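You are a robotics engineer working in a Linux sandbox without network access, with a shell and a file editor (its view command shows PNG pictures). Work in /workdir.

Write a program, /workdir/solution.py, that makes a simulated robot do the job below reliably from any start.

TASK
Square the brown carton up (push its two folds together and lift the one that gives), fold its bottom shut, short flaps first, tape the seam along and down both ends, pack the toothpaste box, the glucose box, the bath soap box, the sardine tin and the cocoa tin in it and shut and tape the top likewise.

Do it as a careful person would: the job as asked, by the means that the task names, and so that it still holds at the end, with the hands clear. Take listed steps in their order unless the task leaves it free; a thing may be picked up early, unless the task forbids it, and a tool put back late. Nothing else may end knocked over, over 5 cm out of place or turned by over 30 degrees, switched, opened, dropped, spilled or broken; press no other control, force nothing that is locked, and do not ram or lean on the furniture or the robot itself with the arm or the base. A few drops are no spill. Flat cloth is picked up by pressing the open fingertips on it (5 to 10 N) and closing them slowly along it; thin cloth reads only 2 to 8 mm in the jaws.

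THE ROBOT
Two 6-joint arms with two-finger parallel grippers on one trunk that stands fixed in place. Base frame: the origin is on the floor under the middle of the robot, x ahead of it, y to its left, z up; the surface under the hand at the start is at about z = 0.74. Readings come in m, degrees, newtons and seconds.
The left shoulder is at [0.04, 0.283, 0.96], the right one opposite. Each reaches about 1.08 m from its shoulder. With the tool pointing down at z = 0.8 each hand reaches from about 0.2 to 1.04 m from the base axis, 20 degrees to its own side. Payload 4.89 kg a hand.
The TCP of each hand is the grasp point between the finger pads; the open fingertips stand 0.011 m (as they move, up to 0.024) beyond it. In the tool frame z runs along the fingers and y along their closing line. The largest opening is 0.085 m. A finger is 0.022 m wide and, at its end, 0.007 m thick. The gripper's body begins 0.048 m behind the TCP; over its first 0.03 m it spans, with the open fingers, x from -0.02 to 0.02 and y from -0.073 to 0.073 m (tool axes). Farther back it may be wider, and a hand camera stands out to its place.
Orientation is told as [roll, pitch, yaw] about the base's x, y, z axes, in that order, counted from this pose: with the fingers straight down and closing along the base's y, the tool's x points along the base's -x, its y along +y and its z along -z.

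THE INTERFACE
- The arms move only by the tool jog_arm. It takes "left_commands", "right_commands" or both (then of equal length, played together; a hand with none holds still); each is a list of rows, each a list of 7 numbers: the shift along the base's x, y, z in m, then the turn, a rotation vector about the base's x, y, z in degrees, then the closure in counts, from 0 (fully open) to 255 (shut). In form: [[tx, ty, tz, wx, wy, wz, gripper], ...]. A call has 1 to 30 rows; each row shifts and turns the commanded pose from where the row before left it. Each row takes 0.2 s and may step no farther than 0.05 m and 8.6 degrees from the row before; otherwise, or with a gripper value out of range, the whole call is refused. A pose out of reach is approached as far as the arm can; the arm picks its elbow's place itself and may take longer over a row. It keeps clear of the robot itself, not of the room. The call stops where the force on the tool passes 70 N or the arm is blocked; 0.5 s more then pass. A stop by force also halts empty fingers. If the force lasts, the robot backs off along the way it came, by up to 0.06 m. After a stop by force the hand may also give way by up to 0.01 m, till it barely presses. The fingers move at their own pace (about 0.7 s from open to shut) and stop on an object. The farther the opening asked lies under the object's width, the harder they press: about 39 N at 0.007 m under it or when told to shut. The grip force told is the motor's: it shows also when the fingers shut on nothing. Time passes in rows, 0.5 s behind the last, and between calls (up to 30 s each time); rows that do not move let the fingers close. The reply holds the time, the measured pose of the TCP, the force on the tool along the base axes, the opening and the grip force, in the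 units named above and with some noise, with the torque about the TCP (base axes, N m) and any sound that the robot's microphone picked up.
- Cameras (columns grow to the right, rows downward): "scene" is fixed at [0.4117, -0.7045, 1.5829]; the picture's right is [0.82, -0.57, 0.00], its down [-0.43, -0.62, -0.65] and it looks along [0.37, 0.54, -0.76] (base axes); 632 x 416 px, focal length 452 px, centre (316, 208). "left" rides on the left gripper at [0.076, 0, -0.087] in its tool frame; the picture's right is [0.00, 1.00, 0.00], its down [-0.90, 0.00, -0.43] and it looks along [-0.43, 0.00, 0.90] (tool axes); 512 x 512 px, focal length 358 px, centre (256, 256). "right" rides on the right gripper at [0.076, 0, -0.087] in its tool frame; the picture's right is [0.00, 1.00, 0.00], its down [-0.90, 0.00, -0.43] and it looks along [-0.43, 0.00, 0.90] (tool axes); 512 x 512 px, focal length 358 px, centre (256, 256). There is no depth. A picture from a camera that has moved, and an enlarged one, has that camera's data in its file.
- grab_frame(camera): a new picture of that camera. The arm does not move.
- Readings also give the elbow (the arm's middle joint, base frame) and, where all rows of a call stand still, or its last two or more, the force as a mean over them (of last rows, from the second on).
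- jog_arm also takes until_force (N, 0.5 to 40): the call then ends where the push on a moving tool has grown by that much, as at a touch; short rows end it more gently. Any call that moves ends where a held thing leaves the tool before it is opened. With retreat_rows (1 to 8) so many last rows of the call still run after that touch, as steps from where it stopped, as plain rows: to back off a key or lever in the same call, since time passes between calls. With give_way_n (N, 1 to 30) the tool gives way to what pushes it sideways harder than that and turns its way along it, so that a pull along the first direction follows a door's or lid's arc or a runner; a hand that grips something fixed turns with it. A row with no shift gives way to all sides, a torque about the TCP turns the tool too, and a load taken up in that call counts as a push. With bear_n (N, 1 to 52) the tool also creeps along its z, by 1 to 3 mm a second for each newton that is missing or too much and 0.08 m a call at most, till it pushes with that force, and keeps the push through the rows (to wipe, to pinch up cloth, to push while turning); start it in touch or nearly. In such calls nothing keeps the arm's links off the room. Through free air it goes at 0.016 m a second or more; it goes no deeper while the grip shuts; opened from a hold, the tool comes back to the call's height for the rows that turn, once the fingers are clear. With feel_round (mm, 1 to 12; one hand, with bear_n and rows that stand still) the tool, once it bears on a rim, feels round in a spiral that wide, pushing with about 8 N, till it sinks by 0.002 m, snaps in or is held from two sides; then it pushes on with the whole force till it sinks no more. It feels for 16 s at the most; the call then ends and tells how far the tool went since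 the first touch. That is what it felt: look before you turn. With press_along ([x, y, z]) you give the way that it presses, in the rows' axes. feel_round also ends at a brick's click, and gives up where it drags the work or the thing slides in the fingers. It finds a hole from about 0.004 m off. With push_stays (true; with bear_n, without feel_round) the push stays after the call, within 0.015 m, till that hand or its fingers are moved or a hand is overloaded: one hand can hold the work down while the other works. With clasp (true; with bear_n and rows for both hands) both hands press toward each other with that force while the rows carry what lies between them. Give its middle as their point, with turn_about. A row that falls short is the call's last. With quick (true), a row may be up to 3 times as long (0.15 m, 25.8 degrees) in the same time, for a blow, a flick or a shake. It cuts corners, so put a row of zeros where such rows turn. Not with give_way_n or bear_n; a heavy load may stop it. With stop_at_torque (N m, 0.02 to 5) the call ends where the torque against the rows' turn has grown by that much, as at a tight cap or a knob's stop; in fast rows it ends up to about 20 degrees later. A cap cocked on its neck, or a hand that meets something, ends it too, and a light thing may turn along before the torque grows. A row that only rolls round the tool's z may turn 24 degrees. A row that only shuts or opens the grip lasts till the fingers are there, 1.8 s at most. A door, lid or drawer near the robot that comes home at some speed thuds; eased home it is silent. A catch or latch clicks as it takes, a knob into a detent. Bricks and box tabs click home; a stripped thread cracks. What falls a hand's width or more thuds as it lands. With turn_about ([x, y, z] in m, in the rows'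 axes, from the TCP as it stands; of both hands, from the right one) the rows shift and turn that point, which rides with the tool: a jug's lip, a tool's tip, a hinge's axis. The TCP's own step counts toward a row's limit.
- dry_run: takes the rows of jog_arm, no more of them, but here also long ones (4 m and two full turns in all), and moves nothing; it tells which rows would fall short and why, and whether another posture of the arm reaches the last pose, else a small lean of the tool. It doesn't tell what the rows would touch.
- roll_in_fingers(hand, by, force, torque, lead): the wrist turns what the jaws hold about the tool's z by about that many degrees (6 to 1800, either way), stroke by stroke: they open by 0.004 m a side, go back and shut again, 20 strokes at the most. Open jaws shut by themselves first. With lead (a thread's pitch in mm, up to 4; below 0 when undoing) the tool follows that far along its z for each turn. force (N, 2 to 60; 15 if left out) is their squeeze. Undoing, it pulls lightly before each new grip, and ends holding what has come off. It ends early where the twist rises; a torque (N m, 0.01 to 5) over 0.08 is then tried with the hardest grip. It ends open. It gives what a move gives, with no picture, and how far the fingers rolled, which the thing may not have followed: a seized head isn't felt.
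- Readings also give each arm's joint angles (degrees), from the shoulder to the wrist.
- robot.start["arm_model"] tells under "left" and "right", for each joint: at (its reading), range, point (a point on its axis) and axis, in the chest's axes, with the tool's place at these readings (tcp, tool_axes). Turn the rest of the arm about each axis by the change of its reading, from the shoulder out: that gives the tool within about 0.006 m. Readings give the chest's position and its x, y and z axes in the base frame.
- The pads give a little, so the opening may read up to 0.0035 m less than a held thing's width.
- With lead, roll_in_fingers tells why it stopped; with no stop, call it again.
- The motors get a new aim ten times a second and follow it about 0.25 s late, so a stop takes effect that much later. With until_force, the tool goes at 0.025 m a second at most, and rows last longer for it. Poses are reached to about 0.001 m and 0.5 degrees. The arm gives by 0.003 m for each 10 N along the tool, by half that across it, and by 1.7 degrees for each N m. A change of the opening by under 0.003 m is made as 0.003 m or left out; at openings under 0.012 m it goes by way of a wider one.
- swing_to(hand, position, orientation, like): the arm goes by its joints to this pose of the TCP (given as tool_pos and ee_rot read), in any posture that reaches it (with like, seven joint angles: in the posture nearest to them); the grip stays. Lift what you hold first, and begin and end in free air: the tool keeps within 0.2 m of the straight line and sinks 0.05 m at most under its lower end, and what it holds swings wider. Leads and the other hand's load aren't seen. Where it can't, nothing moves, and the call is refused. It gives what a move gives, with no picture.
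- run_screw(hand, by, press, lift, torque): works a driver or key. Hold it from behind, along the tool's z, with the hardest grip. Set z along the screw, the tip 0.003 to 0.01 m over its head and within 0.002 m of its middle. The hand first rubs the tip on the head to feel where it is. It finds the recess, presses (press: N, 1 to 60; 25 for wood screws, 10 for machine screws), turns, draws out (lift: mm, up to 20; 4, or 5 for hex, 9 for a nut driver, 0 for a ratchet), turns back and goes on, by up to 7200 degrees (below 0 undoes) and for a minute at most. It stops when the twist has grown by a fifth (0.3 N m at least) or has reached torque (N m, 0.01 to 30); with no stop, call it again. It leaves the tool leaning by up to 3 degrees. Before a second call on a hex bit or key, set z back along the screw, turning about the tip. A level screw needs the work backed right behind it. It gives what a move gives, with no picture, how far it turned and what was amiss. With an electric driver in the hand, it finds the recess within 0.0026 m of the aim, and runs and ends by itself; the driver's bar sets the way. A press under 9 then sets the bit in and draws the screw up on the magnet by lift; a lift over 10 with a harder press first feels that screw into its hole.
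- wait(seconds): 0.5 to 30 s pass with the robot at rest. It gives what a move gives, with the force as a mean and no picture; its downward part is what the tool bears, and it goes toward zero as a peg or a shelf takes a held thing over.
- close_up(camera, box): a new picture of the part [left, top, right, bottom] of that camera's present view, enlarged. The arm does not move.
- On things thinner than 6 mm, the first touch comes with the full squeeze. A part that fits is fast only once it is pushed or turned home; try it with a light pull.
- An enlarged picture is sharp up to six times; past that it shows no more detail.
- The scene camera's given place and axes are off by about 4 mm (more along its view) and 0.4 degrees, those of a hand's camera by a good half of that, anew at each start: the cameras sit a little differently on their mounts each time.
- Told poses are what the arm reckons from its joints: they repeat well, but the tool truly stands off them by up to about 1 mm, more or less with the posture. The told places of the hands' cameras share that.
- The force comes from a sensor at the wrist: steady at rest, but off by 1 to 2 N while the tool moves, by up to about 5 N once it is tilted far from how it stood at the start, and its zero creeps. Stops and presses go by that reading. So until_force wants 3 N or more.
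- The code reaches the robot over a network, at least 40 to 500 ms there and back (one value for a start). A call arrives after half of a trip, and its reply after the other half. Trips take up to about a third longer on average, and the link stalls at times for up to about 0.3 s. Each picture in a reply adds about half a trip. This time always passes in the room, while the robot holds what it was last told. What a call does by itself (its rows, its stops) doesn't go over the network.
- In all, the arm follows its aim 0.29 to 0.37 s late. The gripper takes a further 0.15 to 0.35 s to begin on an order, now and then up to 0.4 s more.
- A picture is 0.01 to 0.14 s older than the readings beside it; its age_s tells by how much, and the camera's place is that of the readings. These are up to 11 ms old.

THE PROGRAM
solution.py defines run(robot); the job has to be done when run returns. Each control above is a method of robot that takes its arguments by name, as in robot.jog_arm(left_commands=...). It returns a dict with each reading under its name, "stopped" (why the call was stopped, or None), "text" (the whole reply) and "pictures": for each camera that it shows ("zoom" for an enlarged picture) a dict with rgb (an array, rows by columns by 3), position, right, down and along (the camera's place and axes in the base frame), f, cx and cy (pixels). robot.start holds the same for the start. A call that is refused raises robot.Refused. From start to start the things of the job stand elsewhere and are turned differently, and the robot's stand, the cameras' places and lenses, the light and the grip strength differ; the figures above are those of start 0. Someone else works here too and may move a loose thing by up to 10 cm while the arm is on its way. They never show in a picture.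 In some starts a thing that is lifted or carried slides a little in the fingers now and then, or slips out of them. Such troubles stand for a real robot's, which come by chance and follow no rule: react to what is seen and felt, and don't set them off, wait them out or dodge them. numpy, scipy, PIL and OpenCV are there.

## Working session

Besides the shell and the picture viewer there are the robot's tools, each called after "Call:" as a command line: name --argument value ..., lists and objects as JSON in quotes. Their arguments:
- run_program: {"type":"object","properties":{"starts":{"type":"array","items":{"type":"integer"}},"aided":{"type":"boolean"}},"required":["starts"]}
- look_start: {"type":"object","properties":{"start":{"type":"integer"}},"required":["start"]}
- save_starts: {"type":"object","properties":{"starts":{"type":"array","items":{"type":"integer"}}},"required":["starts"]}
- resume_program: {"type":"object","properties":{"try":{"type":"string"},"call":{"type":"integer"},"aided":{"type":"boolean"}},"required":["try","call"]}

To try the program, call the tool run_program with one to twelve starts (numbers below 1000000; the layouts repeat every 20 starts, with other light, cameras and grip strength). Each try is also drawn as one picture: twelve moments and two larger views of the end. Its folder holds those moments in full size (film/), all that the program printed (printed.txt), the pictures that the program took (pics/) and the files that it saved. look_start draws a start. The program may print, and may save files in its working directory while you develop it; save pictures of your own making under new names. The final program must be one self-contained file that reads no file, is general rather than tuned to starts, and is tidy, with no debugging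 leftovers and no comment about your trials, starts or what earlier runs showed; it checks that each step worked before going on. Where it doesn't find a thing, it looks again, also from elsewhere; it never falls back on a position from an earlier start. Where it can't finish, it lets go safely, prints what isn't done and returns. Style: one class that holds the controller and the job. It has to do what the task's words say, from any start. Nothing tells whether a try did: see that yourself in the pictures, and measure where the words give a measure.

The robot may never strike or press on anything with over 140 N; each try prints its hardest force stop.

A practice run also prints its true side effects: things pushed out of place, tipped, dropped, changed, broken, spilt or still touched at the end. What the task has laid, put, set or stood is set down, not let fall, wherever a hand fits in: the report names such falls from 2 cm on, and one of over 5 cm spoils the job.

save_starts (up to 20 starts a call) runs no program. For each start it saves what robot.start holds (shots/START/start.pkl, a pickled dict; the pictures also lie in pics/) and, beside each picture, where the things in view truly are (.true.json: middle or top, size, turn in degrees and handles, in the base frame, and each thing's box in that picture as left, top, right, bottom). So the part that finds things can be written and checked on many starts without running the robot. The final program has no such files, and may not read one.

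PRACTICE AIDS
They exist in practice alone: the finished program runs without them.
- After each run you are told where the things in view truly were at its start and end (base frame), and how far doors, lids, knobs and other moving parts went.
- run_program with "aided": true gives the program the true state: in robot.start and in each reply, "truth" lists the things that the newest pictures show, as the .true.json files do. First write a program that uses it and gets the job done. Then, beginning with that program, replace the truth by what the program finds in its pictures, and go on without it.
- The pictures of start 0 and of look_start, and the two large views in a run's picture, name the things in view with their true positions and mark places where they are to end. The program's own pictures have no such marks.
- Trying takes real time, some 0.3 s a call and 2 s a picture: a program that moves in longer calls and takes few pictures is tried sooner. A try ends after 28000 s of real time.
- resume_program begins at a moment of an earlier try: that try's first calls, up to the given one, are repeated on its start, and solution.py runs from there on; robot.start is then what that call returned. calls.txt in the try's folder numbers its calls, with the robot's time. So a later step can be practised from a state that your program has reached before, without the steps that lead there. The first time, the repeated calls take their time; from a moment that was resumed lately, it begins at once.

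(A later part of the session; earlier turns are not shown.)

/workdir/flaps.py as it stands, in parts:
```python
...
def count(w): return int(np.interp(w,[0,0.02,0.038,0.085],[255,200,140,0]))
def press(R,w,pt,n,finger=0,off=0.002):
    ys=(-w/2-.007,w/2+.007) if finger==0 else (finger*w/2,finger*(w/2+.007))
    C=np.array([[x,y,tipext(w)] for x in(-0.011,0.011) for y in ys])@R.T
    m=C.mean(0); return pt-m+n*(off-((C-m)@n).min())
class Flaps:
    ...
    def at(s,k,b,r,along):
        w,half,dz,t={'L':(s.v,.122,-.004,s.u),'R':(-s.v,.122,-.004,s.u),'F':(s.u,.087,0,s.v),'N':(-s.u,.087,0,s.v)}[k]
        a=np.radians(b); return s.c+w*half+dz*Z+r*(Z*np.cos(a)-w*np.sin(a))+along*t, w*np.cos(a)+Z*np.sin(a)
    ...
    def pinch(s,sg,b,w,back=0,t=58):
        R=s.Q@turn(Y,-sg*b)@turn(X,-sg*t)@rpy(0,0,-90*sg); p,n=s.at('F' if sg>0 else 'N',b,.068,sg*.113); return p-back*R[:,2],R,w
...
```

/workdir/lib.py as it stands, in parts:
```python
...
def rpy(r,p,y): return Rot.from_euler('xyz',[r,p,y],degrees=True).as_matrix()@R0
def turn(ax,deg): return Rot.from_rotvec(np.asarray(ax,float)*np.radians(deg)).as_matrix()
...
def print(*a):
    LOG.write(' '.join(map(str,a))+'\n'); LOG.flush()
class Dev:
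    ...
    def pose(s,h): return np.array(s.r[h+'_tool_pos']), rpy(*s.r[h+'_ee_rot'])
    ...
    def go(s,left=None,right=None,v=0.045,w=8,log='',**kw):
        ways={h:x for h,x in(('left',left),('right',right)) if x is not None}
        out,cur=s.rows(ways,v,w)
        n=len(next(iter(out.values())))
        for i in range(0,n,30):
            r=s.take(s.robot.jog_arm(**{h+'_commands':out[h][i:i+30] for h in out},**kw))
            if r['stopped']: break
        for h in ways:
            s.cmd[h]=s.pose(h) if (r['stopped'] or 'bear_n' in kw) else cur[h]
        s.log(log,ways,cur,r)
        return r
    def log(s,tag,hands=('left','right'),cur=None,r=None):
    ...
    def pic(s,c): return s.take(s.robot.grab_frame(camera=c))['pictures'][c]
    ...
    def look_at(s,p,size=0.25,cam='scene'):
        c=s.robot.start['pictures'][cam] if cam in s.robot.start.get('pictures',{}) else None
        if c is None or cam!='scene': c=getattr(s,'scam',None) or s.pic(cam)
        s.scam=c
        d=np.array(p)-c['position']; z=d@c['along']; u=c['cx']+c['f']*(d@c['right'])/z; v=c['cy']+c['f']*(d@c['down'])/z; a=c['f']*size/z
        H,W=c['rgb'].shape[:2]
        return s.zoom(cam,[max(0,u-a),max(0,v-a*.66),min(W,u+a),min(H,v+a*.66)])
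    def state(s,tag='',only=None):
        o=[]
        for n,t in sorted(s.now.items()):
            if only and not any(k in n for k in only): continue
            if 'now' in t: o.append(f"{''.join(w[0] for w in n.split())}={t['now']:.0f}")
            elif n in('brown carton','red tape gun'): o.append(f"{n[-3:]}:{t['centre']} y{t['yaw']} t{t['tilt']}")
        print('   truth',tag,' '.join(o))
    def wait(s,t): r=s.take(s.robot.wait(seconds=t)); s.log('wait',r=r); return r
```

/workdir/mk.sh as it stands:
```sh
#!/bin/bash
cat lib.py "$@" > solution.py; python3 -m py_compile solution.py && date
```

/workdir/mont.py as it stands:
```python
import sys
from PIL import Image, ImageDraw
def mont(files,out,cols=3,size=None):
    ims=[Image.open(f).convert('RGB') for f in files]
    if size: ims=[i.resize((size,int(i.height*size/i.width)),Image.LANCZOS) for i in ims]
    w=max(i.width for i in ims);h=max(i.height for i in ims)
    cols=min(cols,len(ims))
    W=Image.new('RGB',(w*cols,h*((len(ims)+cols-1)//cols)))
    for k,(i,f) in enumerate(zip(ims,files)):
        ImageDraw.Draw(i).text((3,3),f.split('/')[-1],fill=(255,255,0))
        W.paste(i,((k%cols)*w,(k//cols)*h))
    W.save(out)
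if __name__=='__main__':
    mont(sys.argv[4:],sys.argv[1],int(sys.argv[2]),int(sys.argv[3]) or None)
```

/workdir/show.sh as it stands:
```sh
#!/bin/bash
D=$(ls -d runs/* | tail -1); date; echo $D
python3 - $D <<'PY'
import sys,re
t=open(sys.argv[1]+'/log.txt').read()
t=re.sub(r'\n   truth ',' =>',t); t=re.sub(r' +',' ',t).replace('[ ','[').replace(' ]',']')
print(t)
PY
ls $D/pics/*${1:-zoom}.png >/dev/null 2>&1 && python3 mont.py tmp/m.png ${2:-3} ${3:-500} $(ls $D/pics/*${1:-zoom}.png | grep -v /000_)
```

```bash
cd /workdir && ./show.sh "" 3 450
```

```text
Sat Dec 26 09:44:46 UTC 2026
runs/011_start7
[91.6] up |L [0.6189 -0.1557 0.982] e[1 1 0] 0d F[-0.4,0.1,-0.8] |R [0.6176 -0.4831 0.9825] e[0 1 0] 0d F[-0.9,-0.9,-1.3]
[95.1] short |L [0.6192 -0.2284 0.9459] e[1 1 3] 0d F[-1.2,3.1,4.9] |R [0.6179 -0.4101 0.9448] e[0 1 2] 0d F[-0.2,-0.9,3.4] => ton:[0.532, -0.321, 0.876] y-90.0 t90 fbf=0 lbf=93 lw=90 rbf=94
[99.8] round |R [0.5834 -0.3462 0.9918] e[-1 0 0] 0d F[0.9,-0.3,-0.2] => ton:[0.531, -0.321, 0.876] y-90.0 t90 fbf=0 lbf=94 lw=90 rbf=49
[101.5] hold |R [0.5838 -0.3199 0.9384] e[0 0 0] 0d F[0.8,-1.0,2.7] => ton:[0.531, -0.321, 0.876] y-90.0 t90 fbf=0 lbf=94 lw=90 rbf=90
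[103.8] round |L [0.7058 -0.2061 0.9955] e[1 1 0] 0d F[-1.2,0.3,-0.5]
[103.8] |R [0.5843 -0.3198 0.9393] F[1.0,1.6,3.8] => ton:[0.532, -0.32, 0.876] y-90.0 t90 fbf=0 lbf=89 lw=90 rbf=89
[105.6] pinch |L [0.7053 -0.2063 0.9952] e[0 1 0] 0d F[-1.9,0.4,-0.6] => bbf=-0 ton:[0.532, -0.32, 0.876] y-90.0 t90 fbf=0 lbf=89 lw=90 rbf=89
[108.7] F56 |L [0.6488 -0.206 0.9663] e[0 1 1] 0d F[-1.1,2.1,2.0]
[108.7] |R [0.5842 -0.3197 0.9392] F[0.1,0.3,4.0] => bbf=55 ton:[0.532, -0.32, 0.876] y-90.0 t90 fbf=0 lbf=89 lw=90 rbf=89
[110.2] lift |R [0.5837 -0.3198 0.9682] e[-1 0 0] 0d F[0.5,0.1,-0.5]
[110.2] |L [0.6485 -0.2065 0.9662] F[-2.2,1.0,1.9] => bbf=55 ton:[0.531, -0.32, 0.876] y-90.0 t90 fbf=0 lbf=88 lw=90 rbf=87
[111.9] F63 |L [0.66 -0.2067 0.978] e[1 0 0] 0d F[-1.7,-0.4,1.0] => bbf=42 ton:[0.532, -0.319, 0.877] y-90.0 t90 fbf=0 lbf=87 lw=90 rbf=86
[116.8] round |R [0.5307 -0.4329 0.9956] e[0 0 1] 0d F[-1.1,-1.0,-1.6] => bbf=42 ton:[0.532, -0.319, 0.877] y-90.0 t90 fbf=0 lbf=87 lw=90 rbf=86
[118.4] pinch |R [0.5307 -0.433 0.9955] e[0 0 0] 0d F[-0.3,-0.7,-1.7] => bbf=42 ton:[0.531, -0.319, 0.876] y-90.0 t90 fbf=-0 lbf=87 lw=90 rbf=86
[121.6] N63 |R [0.5919 -0.4331 0.959] e[0 0 1] 1d F[0.5,-2.9,2.9]
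[121.6] |L [0.6601 -0.2065 0.9783] F[-3.4,0.3,-0.4] => bbf=42 ton:[0.532, -0.319, 0.876] y-90.0 t90 fbf=62 lbf=88 lw=90 rbf=88
[124.0] N68 |R [0.5727 -0.4327 0.981] e[0 0 0] 0d F[0.4,0.0,-1.5]
[124.0] |L [0.6602 -0.2065 0.9783] F[-2.0,0.1,-0.5] => bbf=41 ton:[0.531, -0.318, 0.876] y-90.0 t90 fbf=38 lbf=87 lw=90 rbf=86
[125.7] open |L [0.6659 -0.2065 0.9827] e[1 1 1] 0d F[-1.8,0.4,-1.3] |R [0.5727 -0.4328 0.9811] e[0 0 1] 0d F[-0.2,-1.4,-1.2] => bbf=27 ton:[0.531, -0.319, 0.876] y-90.0 t90 fbf=28 lbf=85 lw=90 rbf=85
[128.7] back |L [0.6189 -0.1513 1.0438] e[1 0 0] 0d F[0.4,0.1,-1.1] |R [0.5996 -0.5996 1.0501] e[0 0 0] 0d F[0.2,0.5,-0.3] => bbf=27 ton:[0.532, -0.321, 0.876] y-89.0 t90 fbf=28 lbf=85 lw=90 rbf=85
[130.0] over |L [0.619 -0.2112 1.0289] e[1 0 0] 0d F[-0.1,0.2,-0.5] => bbf=27 ton:[0.532, -0.321, 0.876] y-89.0 t90 fbf=28 lbf=85 lw=90 rbf=85
[131.9] down 0.05 |L [0.6191 -0.211 0.9996] e[1 0 6] 0d F[0.5,-0.6,8.6] => bbf=42 ton:[0.532, -0.319, 0.878] y-89.0 t90 fbf=41 lbf=87 lw=90 rbf=86
[133.4] down 0.025 |L [0.6198 -0.2112 0.9739] e[2 0 5] 0d F[2.6,-0.9,8.3] => bbf=46 ton:[0.517, -0.32, 0.876] y-88.0 t90 fbf=60 lbf=88 lw=90 rbf=88
[134.9] down 0 |L [0.6208 -0.2115 0.9523] e[3 0 9] 1d F[2.0,-0.8,14.4] => bbf=62 ton:[0.511, -0.32, 0.875] y-88.0 t89 fbf=75 lbf=89 lw=90 rbf=89
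[135.9] down -0.005 |L [0.6202 -0.2114 0.9463] e[2 0 8] 1d F[1.6,-0.9,13.4] => bbf=69 ton:[0.511, -0.32, 0.875] y-88.0 t89 fbf=79 lbf=89 lw=90 rbf=89
[138.4] off |R [0.5988 -0.6198 1.0002] e[-1 0 0] 0d F[0.8,0.7,0.5]
[138.4] |L [0.6204 -0.2112 0.9458] F[2.1,-0.8,12.1] => bbf=70 btf=-2 bw=90 ton:[0.511, -0.32, 0.875] y-88.0 t89 fbf=79 ftf=13 lbf=89 ltf=-0 lw=90 gun:[0.624, -0.701, 0.769] y10.0 t0 rbf=89 rtf=-0 rw=90
```

```bash
cd /workdir && ls runs/011_start7/pics; python3 mont.py tmp/m.png 3 500 $(ls runs/011_start7/pics/*.png | tail -6); tail -30 runs/011_start7/calls.txt | cut -c1-100
```

```text
074_zoom.json
074_zoom.png
075_scene.json
075_scene.png
084_left.json
084_left.png
092_right.json
092_right.png
099_left.json
099_left.png
106_zoom.json
106_zoom.png
107_left.json
107_left.png
54 86.7 s jog_arm
55 87.8 s jog_arm
56 88.1 s close_up
57 88.5 s grab_frame
58 91.6 s jog_arm
59 95.1 s jog_arm
60 99.8 s jog_arm
61 101.5 s jog_arm
62 103.8 s jog_arm
63 105.6 s jog_arm
64 105.9 s grab_frame
65 108.7 s jog_arm
66 110.2 s jog_arm
67 111.9 s jog_arm
68 116.8 s jog_arm
69 118.4 s jog_arm
70 118.7 s grab_frame
71 121.6 s jog_arm
72 124.0 s jog_arm
73 125.7 s jog_arm
74 128.7 s jog_arm
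75 130.0 s jog_arm
76 130.2 s grab_frame
77 131.9 s jog_arm
78 133.4 s jog_arm
79 134.9 s jog_arm
80 135.9 s jog_arm
81 138.4 s jog_arm
82 138.7 s close_up
83 139.0 s grab_frame
```

View /workdir/tmp/m.png

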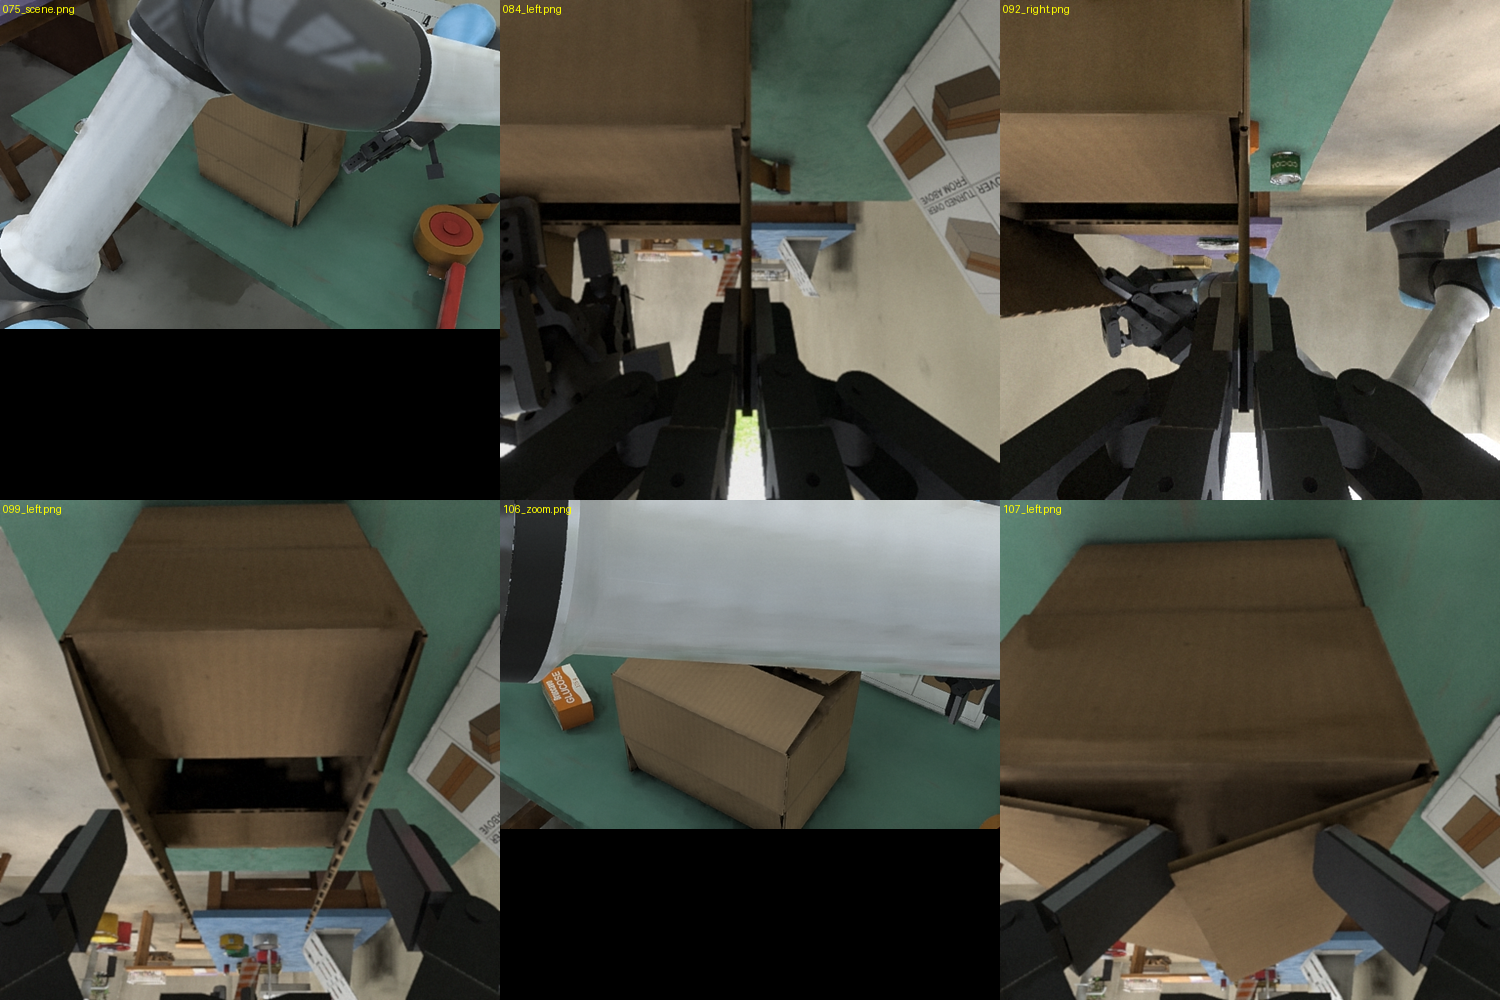

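```bash
cd /workdir
cat >> flaps.py <<'E'
    def straddle(s,b,w,centred=False,off=.002):
        R=s.Q@turn(X,-42)@rpy(0,0,-90); p,n=s.at('F',b,.07,.100)
        if centred: return press(R,w,p-s.u*((p-s.c)@s.u),Z,0,off),R,w
        return press(R,w,p,n,1,off),R,w
LEAN=25
GRIP=np.array([-.042,-.0145,.028]); ROLLER=np.array([.1415,-.048,.029]); TG=turn(Y,-LEAN)@rpy(0,0,180)
def gun_hand(o,G): return o+G@GRIP,G@TG
def roller_at(F,y,z,th):
    G=F.Q@turn(Y,-90)@turn(Z,270-th); return gun_hand(F.c+y*F.v+z*Z-G@ROLLER,G)
E
cat > e6.py <<'E'
def run(robot):
    s=Dev(robot); u,v=X,Y; s.g={'left':255,'right':255}; s.more=True
    c=np.array([0.618,-0.320,0.927]); F=Flaps(c,0)
    st=lambda: s.state(only=('left wall','brown','bottom','gun'))
    s.scam=s.pic('scene')
    W=lambda x,d=(0,0,0): (x[0]+d,x[1],count(x[2]))
    s.go(right=[W(F.pinch(-1,68,0))],left=[W(F.pinch(1,36,0))],log='N68')
    s.go(left=[W(F.pinch(1,34,.03))],log='open'); st()
    s.go(left=[W(F.pinch(1,34,.03,.06)),W(F.straddle(22,.036,off=.008),(0,.07,0)),W(F.straddle(22,.036,off=.008))],log='round'); st()
    s.go(left=[W(F.straddle(b,.036)) for b in(30,40,50,60,68)],log='F68'); s.pic('left'); st()
    s.go(right=[W(F.pinch(-1,64,.02))],log='open'); st()
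    s.go(right=[W(F.pinch(-1,64,.02,.06)),([0.6,-0.62,1.05],rpy(0,0,60),0)],log='back'); st()
    s.go(left=[W(F.straddle(b,w,True)) for b,w in((76,.031),(83,.028),(90,.028))],log='F90'); st()
    s.go(left=[W(F.straddle(90,.028,True),(0,0,-.008))],log='press',v=.004); st()
    s.pic('left'); s.pic('right'); st()
    g=s.T['red tape gun']; o=np.array([*g['centre'][:2],.74]); G=turn(Z,g['yaw']); p,R=gun_hand(o,G); k=count(.06)
    s.go(right=[([.6,-.68,1.0],rpy(0,0,-40),k),(p+.12*Z,R,k)],w=8.5,log='over'); s.pic('right')
    s.go(right=[(p,R,k)],log='down',v=.03)
    s.go(right=[(p,R,255)],log='grip'); s.pic('right'); st()
    s.go(right=[(p+.03*Z,R)],log='lift',v=.015); st(); s.wait(.5)
    s.go(right=[(p+.25*Z,R)],log='lift'); st(); s.pic('right')
    P=np.array([.6,-.72,1.08])
    s.go(right=[(P,turn(Y,-90*t*t)@turn(Z,10+145*t)@TG) for t in(.25,.5,.75,1)],log='turn'); st()
    s.go(right=[roller_at(F,-.122-.014-.02,-.05,115)],log='pre'); st(); s.wait(.5); s.pic('right'); s.pic('scene'); st()
E
./mk.sh flaps.py e6.py
```

```text
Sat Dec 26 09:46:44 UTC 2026
```

Call:
resume_program --try "runs/011_start7" --call 71 --aided true

```text
start 7: the program ran to its end; ended at 164 s after 26 calls; force stops 0; side effects: school box back bottom is still touched; school box front bottom is still touched; picture: runs/012_start7/film.png
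truly, at the start (base frame, m): brown carton middle [0.61, -0.265, 0.742], turned -90.0 degrees; toothpaste box middle [0.79, 0.049, 0.757], turned -100.0 degrees; brown carton inside top [0.565, -0.265, 0.828], turned -90.0 degrees; glucose box middle [0.561, -0.033, 0.76], turned 63.0 degrees; bath soap box middle [0.789, -0.092, 0.756], turned -105.0 degrees; sardine tin middle [0.673, 0.141, 0.753], turned 118.0 degrees; cocoa tin middle [0.467, 0.069, 0.762], turned 11.0 degrees; brown carton back bottom flap middle [0.516, -0.435, 0.752], turned to 0.0 degrees (shut 90.0, open 0.0); brown carton right bottom flap middle [0.52, -0.47, 0.745], turned to -0.0 degrees (shut 90.0, open 0.0); brown carton back wall middle [0.61, -0.435, 0.752], turned to 178.0 degrees (shut 90.0, open 0.0); brown carton front bottom flap middle [0.516, -0.265, 0.742], turned to 0.0 degrees (shut 90.0, open 0.0); brown carton left bottom flap middle [0.52, -0.23, 0.749], turned to 0.0 degrees (shut 90.0, open 0.0); brown carton back top flap middle [0.704, -0.435, 0.752], turned to 0.0 degrees (shut 90.0, open 0.0); brown carton left wall middle [0.61, -0.23, 0.749], turned to 2.0 degrees (shut 90.0, open 0.0); brown carton left top flap middle [0.7, -0.23, 0.749], turned to 0.0 degrees (shut 90.0, open 0.0); brown carton front top flap middle [0.704, -0.265, 0.742], turned to 0.0 degrees (shut 90.0, open 0.0)
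truly, at the end (base frame, m): brown carton middle [0.524, -0.32, 0.876], turned -89.0 degrees; toothpaste box middle [0.79, 0.049, 0.757], turned -100.0 degrees; brown carton inside top [0.611, -0.318, 0.921], turned -89.0 degrees; brown carton left bottom flap middle [0.609, -0.24, 0.923], turned to 89.6 degrees (shut 90.0, open 0.0); brown carton left wall middle [0.608, -0.197, 0.876], turned to 89.7 degrees (shut 90.0, open 0.0); brown carton back bottom flap middle [0.654, -0.318, 0.928], turned to 88.1 degrees (shut 90.0, open 0.0); brown carton front bottom flap middle [0.567, -0.319, 0.928], turned to 88.3 degrees (shut 90.0, open 0.0); brown carton back wall middle [0.698, -0.317, 0.876], turned to 90.3 degrees (shut 90.0, open 0.0); brown carton left top flap middle [0.608, -0.197, 0.786], turned to -0.0 degrees (shut 90.0, open 0.0); brown carton right bottom flap middle [0.612, -0.397, 0.923], turned to 89.6 degrees (shut 90.0, open 0.0); brown carton right wall middle [0.613, -0.44, 0.876], turned to 89.7 degrees (shut 90.0, open 0.0); brown carton back top flap middle [0.699, -0.317, 0.783], turned to -1.3 degrees (shut 90.0, open 0.0); brown carton front top flap middle [0.526, -0.32, 0.783], turned to 3.3 degrees (shut 90.0, open 0.0); brown carton right top flap middle [0.613, -0.44, 0.787], turned to -0.0 degrees (shut 90.0, open 0.0); red tape gun middle [0.607, -0.723, 0.769], turned 6.0 degrees; carton leaflet middle [0.969, -0.35, 0.873], turned -90.0 degrees
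truly, parts that move: brown carton back bottom flap turns from 90 (shut) to 0 (open) degrees: 0 at the start, 0 to 90.3 on the way, 88.1 at the end; brown carton right bottom flap turns from 90 (shut) to 0 (open) degrees: -0 at the start, -0 to 94.3 on the way, 89.6 at the end; brown carton back wall turns from 90 (shut) to 0 (open) degrees: 178 at the start, 90.2 to 178 on the way, 90.3 at the end; brown carton front bottom flap turns from 90 (shut) to 0 (open) degrees: 0 at the start, -0.3 to 90.3 on the way, 88.3 at the end; brown carton left bottom flap turns from 90 (shut) to 0 (open) degrees: 0 at the start, 0 to 93.7 on the way, 89.6 at the end; brown carton back top flap turns from 90 (shut) to 0 (open) degrees: 0 at the start, -2.3 to 0.8 on the way, -1.3 at the end; brown carton left wall turns from 90 (shut) to 0 (open) degrees: 2 at the start, 2 to 90.4 on the way, 89.7 at the end; brown carton left top flap turns from 90 (shut) to 0 (open) degrees: 0 at the start, 0 to 0 on the way, -0 at the end
```

```bash
cd /workdir && ./show.sh "" 3 450;  D=$(ls -d runs/* | tail -1); python3 mont.py tmp/m.png 4 400 $(ls $D/pics/*.png | tail -8); tail -3 $D/calls.txt
```

```text
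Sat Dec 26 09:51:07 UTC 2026
runs/012_start7
[123.2] N68 |L [0.6649 -0.2068 0.9823] e[0 0 0] 0d F[-2.7,-0.7,0.6] M[-0.37,-0.06,-0.11] w0.0036 |R [0.5938 -0.433 0.9527] e[0 0 0] 0d F[1.7,-2.9,3.9] M[0.36,0.12,-0.21] w0.0036
[124.9] open |L [0.6672 -0.2064 0.9825] e[0 1 -1] 1d F[-2.1,0.0,-1.3] M[-0.18,-0.2,0.23] w0.03 => ton:[0.531, -0.318, 0.876] y-90.0 t90 fbf=68 lbf=88 lw=90 gun:[0.624, -0.701, 0.769] y10.0 t0 rbf=88
[127.6] round |L [0.6704 -0.2051 1.0126] e[0 0 -1] 0d F[-0.3,-0.3,-1.1] M[-0.09,-0.02,0.03] w0.036 => ton:[0.531, -0.318, 0.876] y-90.0 t90 fbf=68 lbf=88 lw=90 gun:[0.624, -0.701, 0.769] y10.0 t0 rbf=88
[129.4] F68 |L [0.6242 -0.204 0.9837] e[2 1 5] 1d F[4.9,1.4,6.7] M[-0.07,-0.11,0.05] w0.0367 => bbf=60 ton:[0.527, -0.32, 0.876] y-89.0 t90 fbf=69 lbf=89 lw=90 gun:[0.624, -0.701, 0.769] y10.0 t0 rbf=88
[131.4] open |R [0.5913 -0.4329 0.9559] e[-1 0 -1] 0d F[0.1,-1.5,-1.2] M[0.38,0.21,-0.22] w0.018 => bbf=61 ton:[0.526, -0.32, 0.876] y-89.0 t90 fbf=69 lbf=89 lw=90 gun:[0.624, -0.701, 0.769] y10.0 t0 rbf=88
[134.8] back |R [0.5991 -0.6195 1.0494] e[-1 0 -1] 1d F[0.4,0.4,0.1] M[-0.06,0.07,0.0] w0.0852 => bbf=61 ton:[0.526, -0.32, 0.876] y-89.0 t90 fbf=69 lbf=89 lw=90 gun:[0.624, -0.701, 0.769] y10.0 t0 rbf=88
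[136.2] F90 |L [0.6182 -0.2043 0.9594] e[0 0 6] 1d F[0.1,-0.1,10.3] M[-0.16,-0.17,0.07] w0.0268 => bbf=84 ton:[0.523, -0.32, 0.876] y-89.0 t90 fbf=86 lbf=90 lw=90 gun:[0.624, -0.701, 0.769] y10.0 t0 rbf=90
[137.7] press |L [0.6184 -0.2044 0.9525] e[0 0 7] 1d F[0.7,0.3,13.1] M[-0.17,-0.16,0.07] w0.0271 => bbf=90 ton:[0.523, -0.32, 0.876] y-89.0 t90 fbf=90 lbf=90 lw=90 gun:[0.624, -0.701, 0.769] y10.0 t0 rbf=90 => bbf=90 ton:[0.523, -0.32, 0.876] y-89.0 t90 fbf=90 lbf=90 lw=90 rbf=90
[145.0] over |R [0.5849 -0.7226 0.8868] e[0 0 -1] 1d F[0.4,0.3,1.0] M[-0.01,0.1,-0.02] w0.0604
[147.2] down |R [0.5846 -0.7225 0.7671] e[-1 0 -1] 1d F[0.2,-0.3,1.1] M[0.05,0.07,0.01] w0.0604
[148.8] grip |R [0.5845 -0.7228 0.7677] e[-1 0 0] 1d F[0.6,-0.3,3.7] M[0.19,0.11,-0.09] w0.0221 => bbf=90 ton:[0.523, -0.32, 0.876] y-89.0 t90 fbf=90 lbf=90 lw=90 gun:[0.626, -0.698, 0.769] y9.0 t0 rbf=90
[150.7] lift |R [0.5843 -0.7222 0.7967] e[-1 0 -1] 1d F[0.0,0.0,-3.5] M[-0.1,0.31,-0.03] w0.0221 => bbf=90 ton:[0.523, -0.32, 0.876] y-89.0 t90 fbf=90 lbf=90 lw=90 gun:[0.626, -0.697, 0.797] y9.0 t0 rbf=90
[151.9] wait |L [0.6186 -0.2044 0.9525] F[0.6,0.0,13.3] M[-0.15,-0.19,0.09] w0.0271 |R [0.5843 -0.7223 0.7966] F[0.0,-0.1,-3.6] M[-0.08,0.3,-0.02] w0.0221
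[154.1] lift |R [0.5845 -0.7227 0.9966] e[-1 0 -21] 0d F[-0.3,0.2,0.5] M[-0.01,-0.01,-0.04] w0.0 STOP stopped in row 5 (right hand): the held thing left the tool; ## heard: thud => bbf=88 ton:[0.523, -0.32, 0.876] y-89.0 t90 fbf=89 lbf=90 lw=90 gun:[0.607, -0.723, 0.769] y6.0 t0 rbf=90
[160.0] turn |R [0.5999 -0.7202 1.08] e[0 0 0] 0d F[-0.2,-1.2,2.1] M[0.14,0.2,0.05] w0.0 => bbf=88 ton:[0.524, -0.32, 0.876] y-89.0 t90 fbf=88 lbf=90 lw=90 gun:[0.607, -0.723, 0.769] y6.0 t0 rbf=90
[161.7] pre |R [0.6197 -0.584 1.0293] e[1 0 0] 0d F[0.1,-0.9,2.1] M[0.13,0.22,0.03] w0.0 => bbf=88 ton:[0.524, -0.32, 0.876] y-89.0 t90 fbf=88 lbf=90 lw=90 gun:[0.607, -0.723, 0.769] y6.0 t0 rbf=90
[162.9] wait |L [0.6182 -0.2043 0.9554] F[0.5,-0.2,4.7] M[-0.18,-0.06,0.01] w0.0268 |R [0.6197 -0.584 1.0294] F[0.0,-0.8,2.1] M[0.12,0.22,0.03] w0.0 => bbf=88 ton:[0.524, -0.32, 0.876] y-89.0 t90 fbf=88 lbf=90 lw=90 gun:[0.607, -0.723, 0.769] y6.0 t0 rbf=90

95 162.9 s wait
96 163.1 s grab_frame
97 163.5 s grab_frame
```

View /workdir/tmp/m.png

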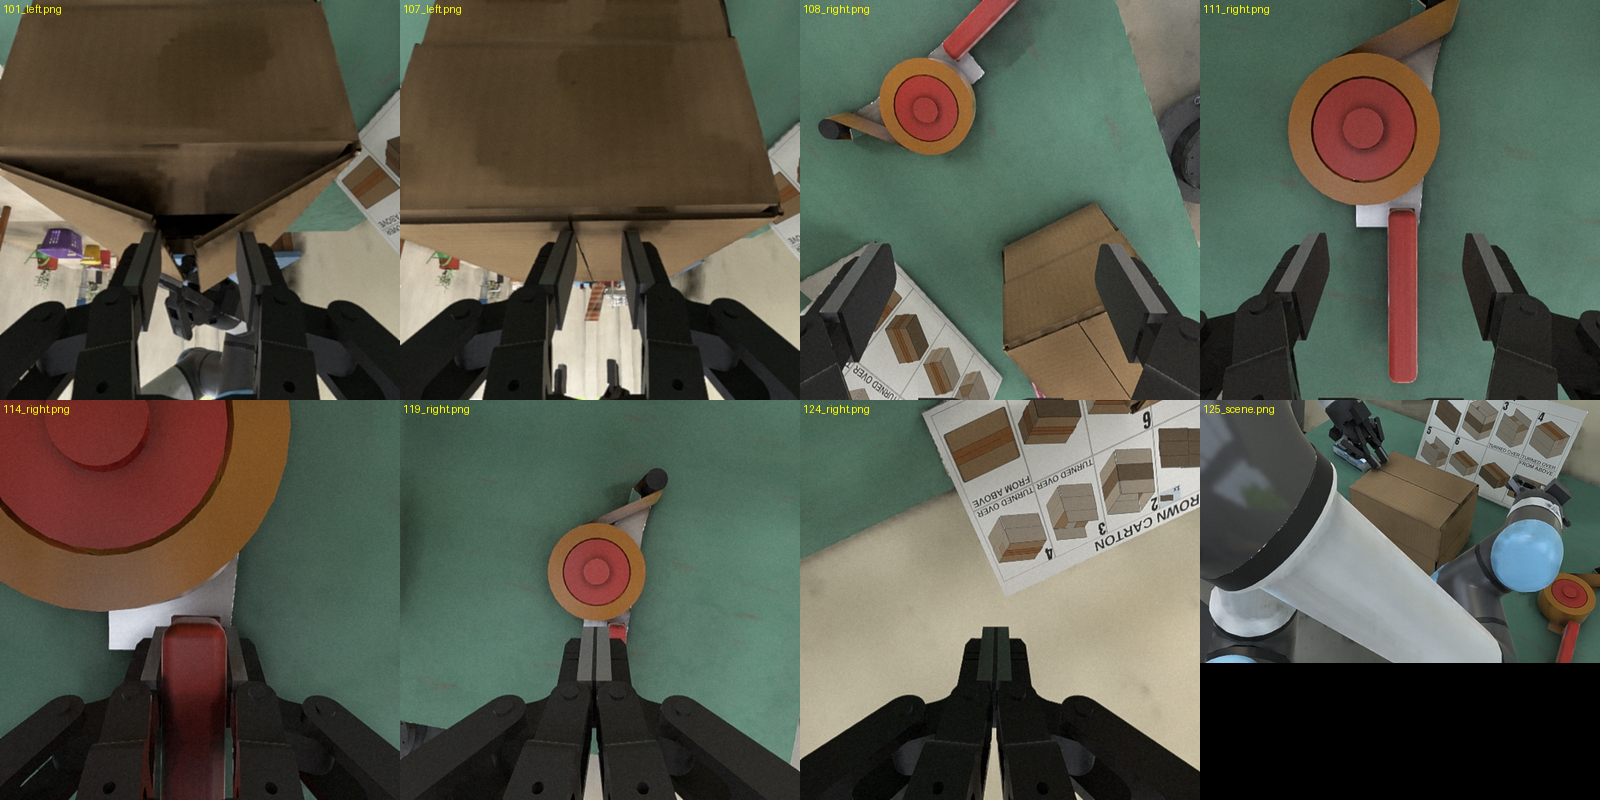

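```bash
cd /workdir
sed -n '80,92p' runs/012_start7/calls.txt | tr '\n' ';'
python3 - <<'E'
t=open('lib.py').read()
t=t.replace("        s.log(log,ways,cur,r)","        if r['stopped']: s.cmd={h:s.pose(h) for h in s.cmd}\n        s.log(log,ways,cur,r)")
open('lib.py','w').write(t)
E
cat > e7.py <<'E'
def run(robot):
    s=Dev(robot); s.g={'left':count(.028),'right':255}; s.more=True
    st=lambda: s.state(only=('gun',))
    s.pic('right'); st()
    p,R=s.cmd['right']
    for k in range(1,9):
        r=s.go(right=[(p+.025*k*Z,R)],log='lift',v=.0125); st()
        if r['stopped']: print(r['text']); break
    s.pic('right'); st()
E
./mk.sh flaps.py e7.py
```

```text
80 136.2 s jog_arm;81 137.7 s jog_arm;82 137.9 s grab_frame;83 138.3 s grab_frame;84 145.0 s jog_arm;85 145.2 s grab_frame;86 147.2 s jog_arm;87 148.8 s jog_arm;88 149.1 s grab_frame;89 150.7 s jog_arm;90 151.9 s wait;91 154.1 s jog_arm;92 154.3 s grab_frame;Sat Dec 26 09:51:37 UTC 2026
```

Call:
resume_program --try "runs/012_start7" --call 90 --aided true

```text
start 7: the program ran to its end; ended at 164 s after 10 calls; force stops 0; side effects: school box back bottom is still touched; school box front bottom is still touched; school gun is still touched; picture: runs/013_start7/film.png
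truly, at the start (base frame, m): brown carton middle [0.61, -0.265, 0.742], turned -90.0 degrees; toothpaste box middle [0.79, 0.049, 0.757], turned -100.0 degrees; brown carton inside top [0.565, -0.265, 0.828], turned -90.0 degrees; glucose box middle [0.561, -0.033, 0.76], turned 63.0 degrees; bath soap box middle [0.789, -0.092, 0.756], turned -105.0 degrees; sardine tin middle [0.673, 0.141, 0.753], turned 118.0 degrees; cocoa tin middle [0.467, 0.069, 0.762], turned 11.0 degrees; brown carton back bottom flap middle [0.516, -0.435, 0.752], turned to 0.0 degrees (shut 90.0, open 0.0); brown carton right bottom flap middle [0.52, -0.47, 0.745], turned to -0.0 degrees (shut 90.0, open 0.0); brown carton back wall middle [0.61, -0.435, 0.752], turned to 178.0 degrees (shut 90.0, open 0.0); brown carton front bottom flap middle [0.516, -0.265, 0.742], turned to 0.0 degrees (shut 90.0, open 0.0); brown carton left bottom flap middle [0.52, -0.23, 0.749], turned to 0.0 degrees (shut 90.0, open 0.0); brown carton back top flap middle [0.704, -0.435, 0.752], turned to 0.0 degrees (shut 90.0, open 0.0); brown carton left wall middle [0.61, -0.23, 0.749], turned to 2.0 degrees (shut 90.0, open 0.0); brown carton left top flap middle [0.7, -0.23, 0.749], turned to 0.0 degrees (shut 90.0, open 0.0); brown carton front top flap middle [0.704, -0.265, 0.742], turned to 0.0 degrees (shut 90.0, open 0.0)
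truly, at the end (base frame, m): brown carton middle [0.523, -0.32, 0.876], turned -89.0 degrees; brown carton inside top [0.609, -0.318, 0.921], turned -89.0 degrees; brown carton left bottom flap middle [0.608, -0.24, 0.923], turned to 90.0 degrees (shut 90.0, open 0.0); red tape gun middle [0.626, -0.697, 0.997], turned 9.0 degrees; brown carton left wall middle [0.607, -0.197, 0.876], turned to 89.7 degrees (shut 90.0, open 0.0); brown carton back bottom flap middle [0.653, -0.318, 0.927], turned to 90.3 degrees (shut 90.0, open 0.0); brown carton front bottom flap middle [0.566, -0.319, 0.927], turned to 90.3 degrees (shut 90.0, open 0.0); brown carton back wall middle [0.696, -0.317, 0.876], turned to 90.3 degrees (shut 90.0, open 0.0); brown carton right bottom flap middle [0.611, -0.397, 0.923], turned to 90.0 degrees (shut 90.0, open 0.0); brown carton right wall middle [0.612, -0.44, 0.876], turned to 89.7 degrees (shut 90.0, open 0.0); carton leaflet middle [0.969, -0.35, 0.873], turned -90.0 degrees
truly, parts that move: brown carton back bottom flap turns from 90 (shut) to 0 (open) degrees: 0 at the start, 0 to 90.3 on the way, 90.3 at the end; brown carton right bottom flap turns from 90 (shut) to 0 (open) degrees: -0 at the start, -0 to 90 on the way, 90 at the end; brown carton back wall turns from 90 (shut) to 0 (open) degrees: 178 at the start, 90 to 178 on the way, 90.3 at the end; brown carton front bottom flap turns from 90 (shut) to 0 (open) degrees: 0 at the start, 0 to 90.3 on the way, 90.3 at the end; brown carton left bottom flap turns from 90 (shut) to 0 (open) degrees: 0 at the start, 0 to 90 on the way, 90 at the end; brown carton back top flap turns from 90 (shut) to 0 (open) degrees: 0 at the start, 0 to 0 on the way, 0 at the end; brown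 carton left wall turns from 90 (shut) to 0 (open) degrees: 2 at the start, 2 to 90 on the way, 89.7 at the end; brown carton left top flap turns from 90 (shut) to 0 (open) degrees: 0 at the start, 0 to 0 on the way, -0 at the end
```

```bash
cd /workdir && ./show.sh right 3 400
```

```text
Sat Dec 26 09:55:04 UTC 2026
runs/013_start7
 truth gun:[0.626, -0.698, 0.797] y9.0 t0
[153.8] lift |R [0.5845 -0.7228 0.8217] e[0 -1 0] 0d F[-0.3,0.3,-3.6] M[-0.14,0.25,-0.05] w0.0221 => gun:[0.626, -0.698, 0.823] y9.0 t1
[155.3] lift |R [0.5844 -0.7226 0.8461] e[0 0 -1] 0d F[0.1,-0.1,-3.5] M[-0.09,0.29,-0.03] w0.0221 => gun:[0.626, -0.698, 0.847] y9.0 t1
[156.6] lift |R [0.5841 -0.7224 0.8716] e[0 0 0] 0d F[-0.4,0.1,-3.6] M[-0.12,0.23,-0.04] w0.0221 => gun:[0.625, -0.698, 0.872] y9.0 t1
[158.1] lift |R [0.5843 -0.7228 0.8959] e[0 -1 -1] 0d F[-0.1,0.2,-3.7] M[-0.12,0.26,-0.03] w0.0221 => gun:[0.625, -0.698, 0.897] y9.0 t1
[159.5] lift |R [0.5841 -0.7229 0.9216] e[0 -1 0] 0d F[0.2,-0.2,-3.7] M[-0.09,0.31,-0.01] w0.0221 => gun:[0.625, -0.698, 0.922] y9.0 t1
[161.0] lift |R [0.5845 -0.7228 0.9466] e[0 -1 0] 0d F[-0.2,0.4,-3.9] M[-0.15,0.23,-0.05] w0.0221 => gun:[0.626, -0.698, 0.947] y9.0 t1
[162.5] lift |R [0.5844 -0.7225 0.9708] e[0 0 -1] 0d F[-0.6,0.7,-3.4] M[-0.19,0.21,-0.08] w0.0221 => gun:[0.626, -0.698, 0.972] y9.0 t1
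[163.8] lift |R [0.5842 -0.7224 0.996] e[0 0 -1] 0d F[0.4,0.3,-3.8] M[-0.13,0.33,-0.03] w0.0221 => gun:[0.626, -0.697, 0.997] y9.0 t1 => gun:[0.626, -0.697, 0.997] y9.0 t1
```

```bash
cd /workdir && cat > e8.py <<'E'
def run(robot):
    s=Dev(robot); s.g={'left':count(.028),'right':255}; s.more=True
    c=np.array([0.6095,-0.3185,0.927]); F=Flaps(c,1)
    st=lambda: s.state(only=('brown','gun','front bottom','back bottom'))
    s.scam=s.pic('scene')
    P=np.array([.6,-.72,1.08])
    def go(L,**k):
        r=s.go(right=L,**k); st()
        if r['stopped']: raise SystemExit
    try:
        go([(P,turn(Y,-90*t*t)@turn(Z,10+145*t)@TG) for t in(.25,.5,.75,1)],log='turn',w=6)
        H=.1238; r=.012; T=.00175
        go([roller_at(F,-H-r-.02,-.05,115)],log='pre',v=.03); s.pic('right'); s.look_at(c-.12*Y,.2)
        for d in(.003,0,-.003,-.006): go([roller_at(F,-H-r-d,-.05,115)],log=f'in {d}',v=.01)
        d=-.005
        for z in(-.035,-.015,0): go([roller_at(F,-H-r-d,z,115)],log=f'up {z}',v=.008)
        for a in(30,60,90):
            e=r-np.interp(a,[0,90],[.005,.003]); go([roller_at(F,-H-e*np.cos(np.radians(a)),T+e*np.sin(np.radians(a)),115)],log=f'edge {a}',v=.005)
        for y in(-.1,-.06,-.02,.02): go([roller_at(F,y,T+r-.003,115)],log=f'top {y}',v=.01)
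    except SystemExit: pass
    s.log('',['left']); s.look_at(c,.22); s.pic('left'); s.pic('right')
    print(s.now.keys())
E
./mk.sh flaps.py e8.py; tail -1 runs/013_start7/calls.txt
```

```text
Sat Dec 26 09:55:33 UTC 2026
100 164.0 s grab_frame
```

Call:
resume_program --try "runs/013_start7" --call 100 --aided true

```text
start 7: the program ran to its end; ended at 194 s after 22 calls; force stops 1, the hardest at 70 N; side effects: school box back bottom is still touched; school box front bottom is still touched; school gun is still touched; picture: runs/014_start7/film.png
truly, at the start (base frame, m): brown carton middle [0.61, -0.265, 0.742], turned -90.0 degrees; toothpaste box middle [0.79, 0.049, 0.757], turned -100.0 degrees; brown carton inside top [0.565, -0.265, 0.828], turned -90.0 degrees; glucose box middle [0.561, -0.033, 0.76], turned 63.0 degrees; bath soap box middle [0.789, -0.092, 0.756], turned -105.0 degrees; sardine tin middle [0.673, 0.141, 0.753], turned 118.0 degrees; cocoa tin middle [0.467, 0.069, 0.762], turned 11.0 degrees; brown carton back bottom flap middle [0.516, -0.435, 0.752], turned to 0.0 degrees (shut 90.0, open 0.0); brown carton right bottom flap middle [0.52, -0.47, 0.745], turned to -0.0 degrees (shut 90.0, open 0.0); brown carton back wall middle [0.61, -0.435, 0.752], turned to 178.0 degrees (shut 90.0, open 0.0); brown carton front bottom flap middle [0.516, -0.265, 0.742], turned to 0.0 degrees (shut 90.0, open 0.0); brown carton left bottom flap middle [0.52, -0.23, 0.749], turned to 0.0 degrees (shut 90.0, open 0.0); brown carton back top flap middle [0.704, -0.435, 0.752], turned to 0.0 degrees (shut 90.0, open 0.0); brown carton left wall middle [0.61, -0.23, 0.749], turned to 2.0 degrees (shut 90.0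, open 0.0); brown carton left top flap middle [0.7, -0.23, 0.749], turned to 0.0 degrees (shut 90.0, open 0.0); brown carton front top flap middle [0.704, -0.265, 0.742], turned to 0.0 degrees (shut 90.0, open 0.0)
truly, at the end (base frame, m): brown carton middle [0.516, -0.298, 0.876], turned -90.0 degrees; toothpaste box middle [0.79, 0.049, 0.757], turned -100.0 degrees; brown carton inside top [0.603, -0.298, 0.921], turned -90.0 degrees; glucose box middle [0.561, -0.033, 0.76], turned 63.0 degrees; sardine tin middle [0.673, 0.141, 0.753], turned 118.0 degrees; brown carton left bottom flap middle [0.603, -0.22, 0.923], turned to 89.7 degrees (shut 90.0, open 0.0); red tape gun middle [0.61, -0.472, 1.073], turned 109.0 degrees; brown carton left wall middle [0.604, -0.177, 0.876], turned to 89.9 degrees (shut 90.0, open 0.0); brown carton back bottom flap middle [0.646, -0.299, 0.927], turned to 90.0 degrees (shut 90.0, open 0.0); brown carton front bottom flap middle [0.559, -0.298, 0.927], turned to 90.0 degrees (shut 90.0, open 0.0); brown carton back wall middle [0.69, -0.299, 0.876], turned to 90.1 degrees (shut 90.0, open 0.0); brown carton left top flap middle [0.604, -0.177, 0.786], turned to -0.0 degrees (shut 90.0, open 0.0); brown carton back top flap middle [0.691, -0.299, 0.783], turned to -1.7 degrees (shut 90.0, open 0.0); brown carton front top flap middle [0.518, -0.298, 0.783], turned to 2.5 degrees (shut 90.0, open 0.0); brown carton right wall middle [0.602, -0.42, 0.876], turned to 89.9 degrees (shut 90.0, open 0.0); brown carton right top flap middle [0.602, -0.42, 0.787], turned to -0.0 degrees (shut 90.0, open 0.0)
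truly, parts that move: brown carton back bottom flap turns from 90 (shut) to 0 (open) degrees: 0 at the start, 0 to 90.3 on the way, 90 at the end; brown carton right bottom flap turns from 90 (shut) to 0 (open) degrees: -0 at the start, -0 to 90 on the way, 89.7 at the end; brown carton back wall turns from 90 (shut) to 0 (open) degrees: 178 at the start, 89.9 to 178 on the way, 90.1 at the end; brown carton front bottom flap turns from 90 (shut) to 0 (open) degrees: 0 at the start, 0 to 90.3 on the way, 90 at the end; brown carton left bottom flap turns from 90 (shut) to 0 (open) degrees: 0 at the start, 0 to 90 on the way, 89.7 at the end; brown carton back top flap turns from 90 (shut) to 0 (open) degrees: 0 at the start, -4.1 to 0 on the way, -1.7 at the end; brown carton left wall turns from 90 (shut) to 0 (open) degrees: 2 at the start, 2 to 90 on the way, 89.9 at the end; brown carton left top flap turns from 90 (shut) to 0 (open) degrees: 0 at the start, 0 to 0 on the way, -0 at the end
```

```bash
cd /workdir && ./show.sh "" 3 450;  D=$(ls -d runs/* | tail -1); python3 mont.py tmp/m.png 3 520 $(ls $D/pics/*.png | tail -6); tail -1 $D/calls.txt
```

```text
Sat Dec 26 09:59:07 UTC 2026
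runs/014_start7
[172.7] turn |R [0.6001 -0.7203 1.0803] e[0 0 0] 0d F[0.1,-0.2,-2.6] M[0.04,0.16,-0.06] w0.0221 => bbf=90 ton:[0.523, -0.32, 0.876] y-89.0 t90 fbf=90 gun:[0.599, -0.717, 1.032] y90.0 t90
[174.6] pre |R [0.6151 -0.5822 1.029] e[0 0 0] 0d F[-0.1,-0.9,-2.3] M[0.08,0.19,0.04] w0.0221 => bbf=90 ton:[0.523, -0.32, 0.876] y-89.0 t90 fbf=90 gun:[0.614, -0.579, 0.981] y91.0 t90
[176.7] in 0.003 |R [0.615 -0.5654 1.0289] e[0 0 0] 0d F[-0.5,-1.0,-2.4] M[0.09,0.12,0.04] w0.0221 => bbf=90 ton:[0.523, -0.32, 0.876] y-89.0 t90 fbf=90 gun:[0.614, -0.562, 0.981] y91.0 t90
[177.8] in 0 |R [0.6149 -0.5631 1.029] e[0 -1 0] 0d F[-0.7,-1.2,-2.3] M[0.09,0.13,0.04] w0.0221 => bbf=90 ton:[0.523, -0.32, 0.876] y-89.0 t90 fbf=90 gun:[0.614, -0.56, 0.981] y91.0 t90
[178.8] in -0.003 |R [0.6147 -0.5605 1.0284] e[0 -1 -1] 1d F[-0.5,-3.3,-2.1] M[-0.31,0.14,-0.03] w0.0221 => bbf=90 ton:[0.522, -0.32, 0.876] y-89.0 t90 fbf=90 gun:[0.613, -0.558, 0.98] y90.0 t90
[180.0] in -0.006 |R [0.6142 -0.5584 1.0289] e[0 -2 0] 1d F[0.2,-4.7,-1.5] M[-0.55,0.23,-0.01] w0.0221 => bbf=90 ton:[0.522, -0.32, 0.876] y-89.0 t90 fbf=90 gun:[0.613, -0.556, 0.981] y90.0 t90
[181.2] up -0.035 |R [0.6139 -0.5586 1.044] e[-1 -1 0] 1d F[-0.4,-4.0,-2.8] M[-0.37,0.13,0.05] w0.0221 => bbf=90 ton:[0.522, -0.32, 0.877] y-89.0 t90 fbf=90 gun:[0.613, -0.556, 0.996] y90.0 t90
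[182.7] up -0.015 |R [0.6139 -0.5588 1.0637] e[-1 -2 0] 1d F[0.5,-3.2,-1.9] M[-0.42,0.24,-0.03] w0.0221 => bbf=90 ton:[0.522, -0.319, 0.877] y-89.0 t90 fbf=90 gun:[0.613, -0.556, 1.016] y90.0 t90
[183.9] up 0 |R [0.6144 -0.5583 1.0795] e[0 -1 0] 1d F[0.0,-3.0,-2.4] M[-0.42,0.25,-0.04] w0.0221 => bbf=90 ton:[0.522, -0.319, 0.877] y-89.0 t90 fbf=90 gun:[0.613, -0.556, 1.031] y90.0 t90
[185.2] edge 30 |R [0.6147 -0.5585 1.0842] e[0 -2 -1] 1d F[-0.4,-3.7,-2.0] M[-0.38,0.18,0.02] w0.0221 => bbf=90 ton:[0.522, -0.319, 0.877] y-89.0 t90 fbf=90 gun:[0.614, -0.556, 1.036] y90.0 t90
[186.3] edge 60 |R [0.6147 -0.5561 1.0885] e[0 -2 0] 1d F[-0.1,-5.4,0.4] M[-0.36,0.18,0.07] w0.0221 ## heard: rip => bbf=90 ton:[0.522, -0.32, 0.876] y-89.0 t90 fbf=90 gun:[0.613, -0.554, 1.04] y90.0 t90
[187.3] edge 90 |R [0.6142 -0.5521 1.0913] e[0 -2 1] 0d F[0.1,-5.1,3.3] M[-0.07,0.21,0.0] w0.0221 => bbf=90 ton:[0.522, -0.32, 0.876] y-89.0 t90 fbf=90 gun:[0.613, -0.549, 1.043] y90.0 t90
[188.8] top -0.1 |R [0.6127 -0.5333 1.099] e[-1 -7 9] 3d F[1.8,-20.6,23.3] M[-0.78,-0.07,-0.27] w0.0232 => bbf=90 ton:[0.52, -0.316, 0.876] y-89.0 t90 fbf=90 gun:[0.612, -0.535, 1.052] y91.0 t91
[190.6] top -0.06 |R [0.6103 -0.4961 1.1082] e[-3 -10 18] 6d F[1.9,-28.8,45.5] M[-2.03,-0.38,-0.35] w0.0276 => bbf=90 ton:[0.518, -0.316, 0.876] y-89.0 t90 fbf=90 gun:[0.612, -0.508, 1.069] y95.0 t90
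[192.4] top -0.02 |R [0.6111 -0.4682 1.1164] e[-2 -22 27] 9d F[0.4,-3.5,0.8] M[-0.35,0.35,0.04] w0.0283 STOP stopped in row 5 (right hand): the force on the tool passed ## heard: rip => bbf=90 ton:[0.515, -0.3, 0.876] y-91.0 t90 fbf=90 gun:[0.61, -0.484, 1.076] y162.0 t84
[192.4] |L [0.6156 -0.2031 0.9536] F[-0.2,0.5,4.2] M[-0.08,-0.01,0.06] w0.0268 STOP stopped in row 5 (right hand): the force on the tool passed ## heard: rip
dict_keys(['brown carton', 'toothpaste box', 'inside', 'glucose box', 'sardine tin', 'left bottom flap', 'red tape gun', 'left wall', 'back bottom flap', 'front bottom flap', 'back wall', 'left top flap', 'back top flap', 'front top flap', 'right wall', 'right top flap'])

122 193.3 s grab_frame
```

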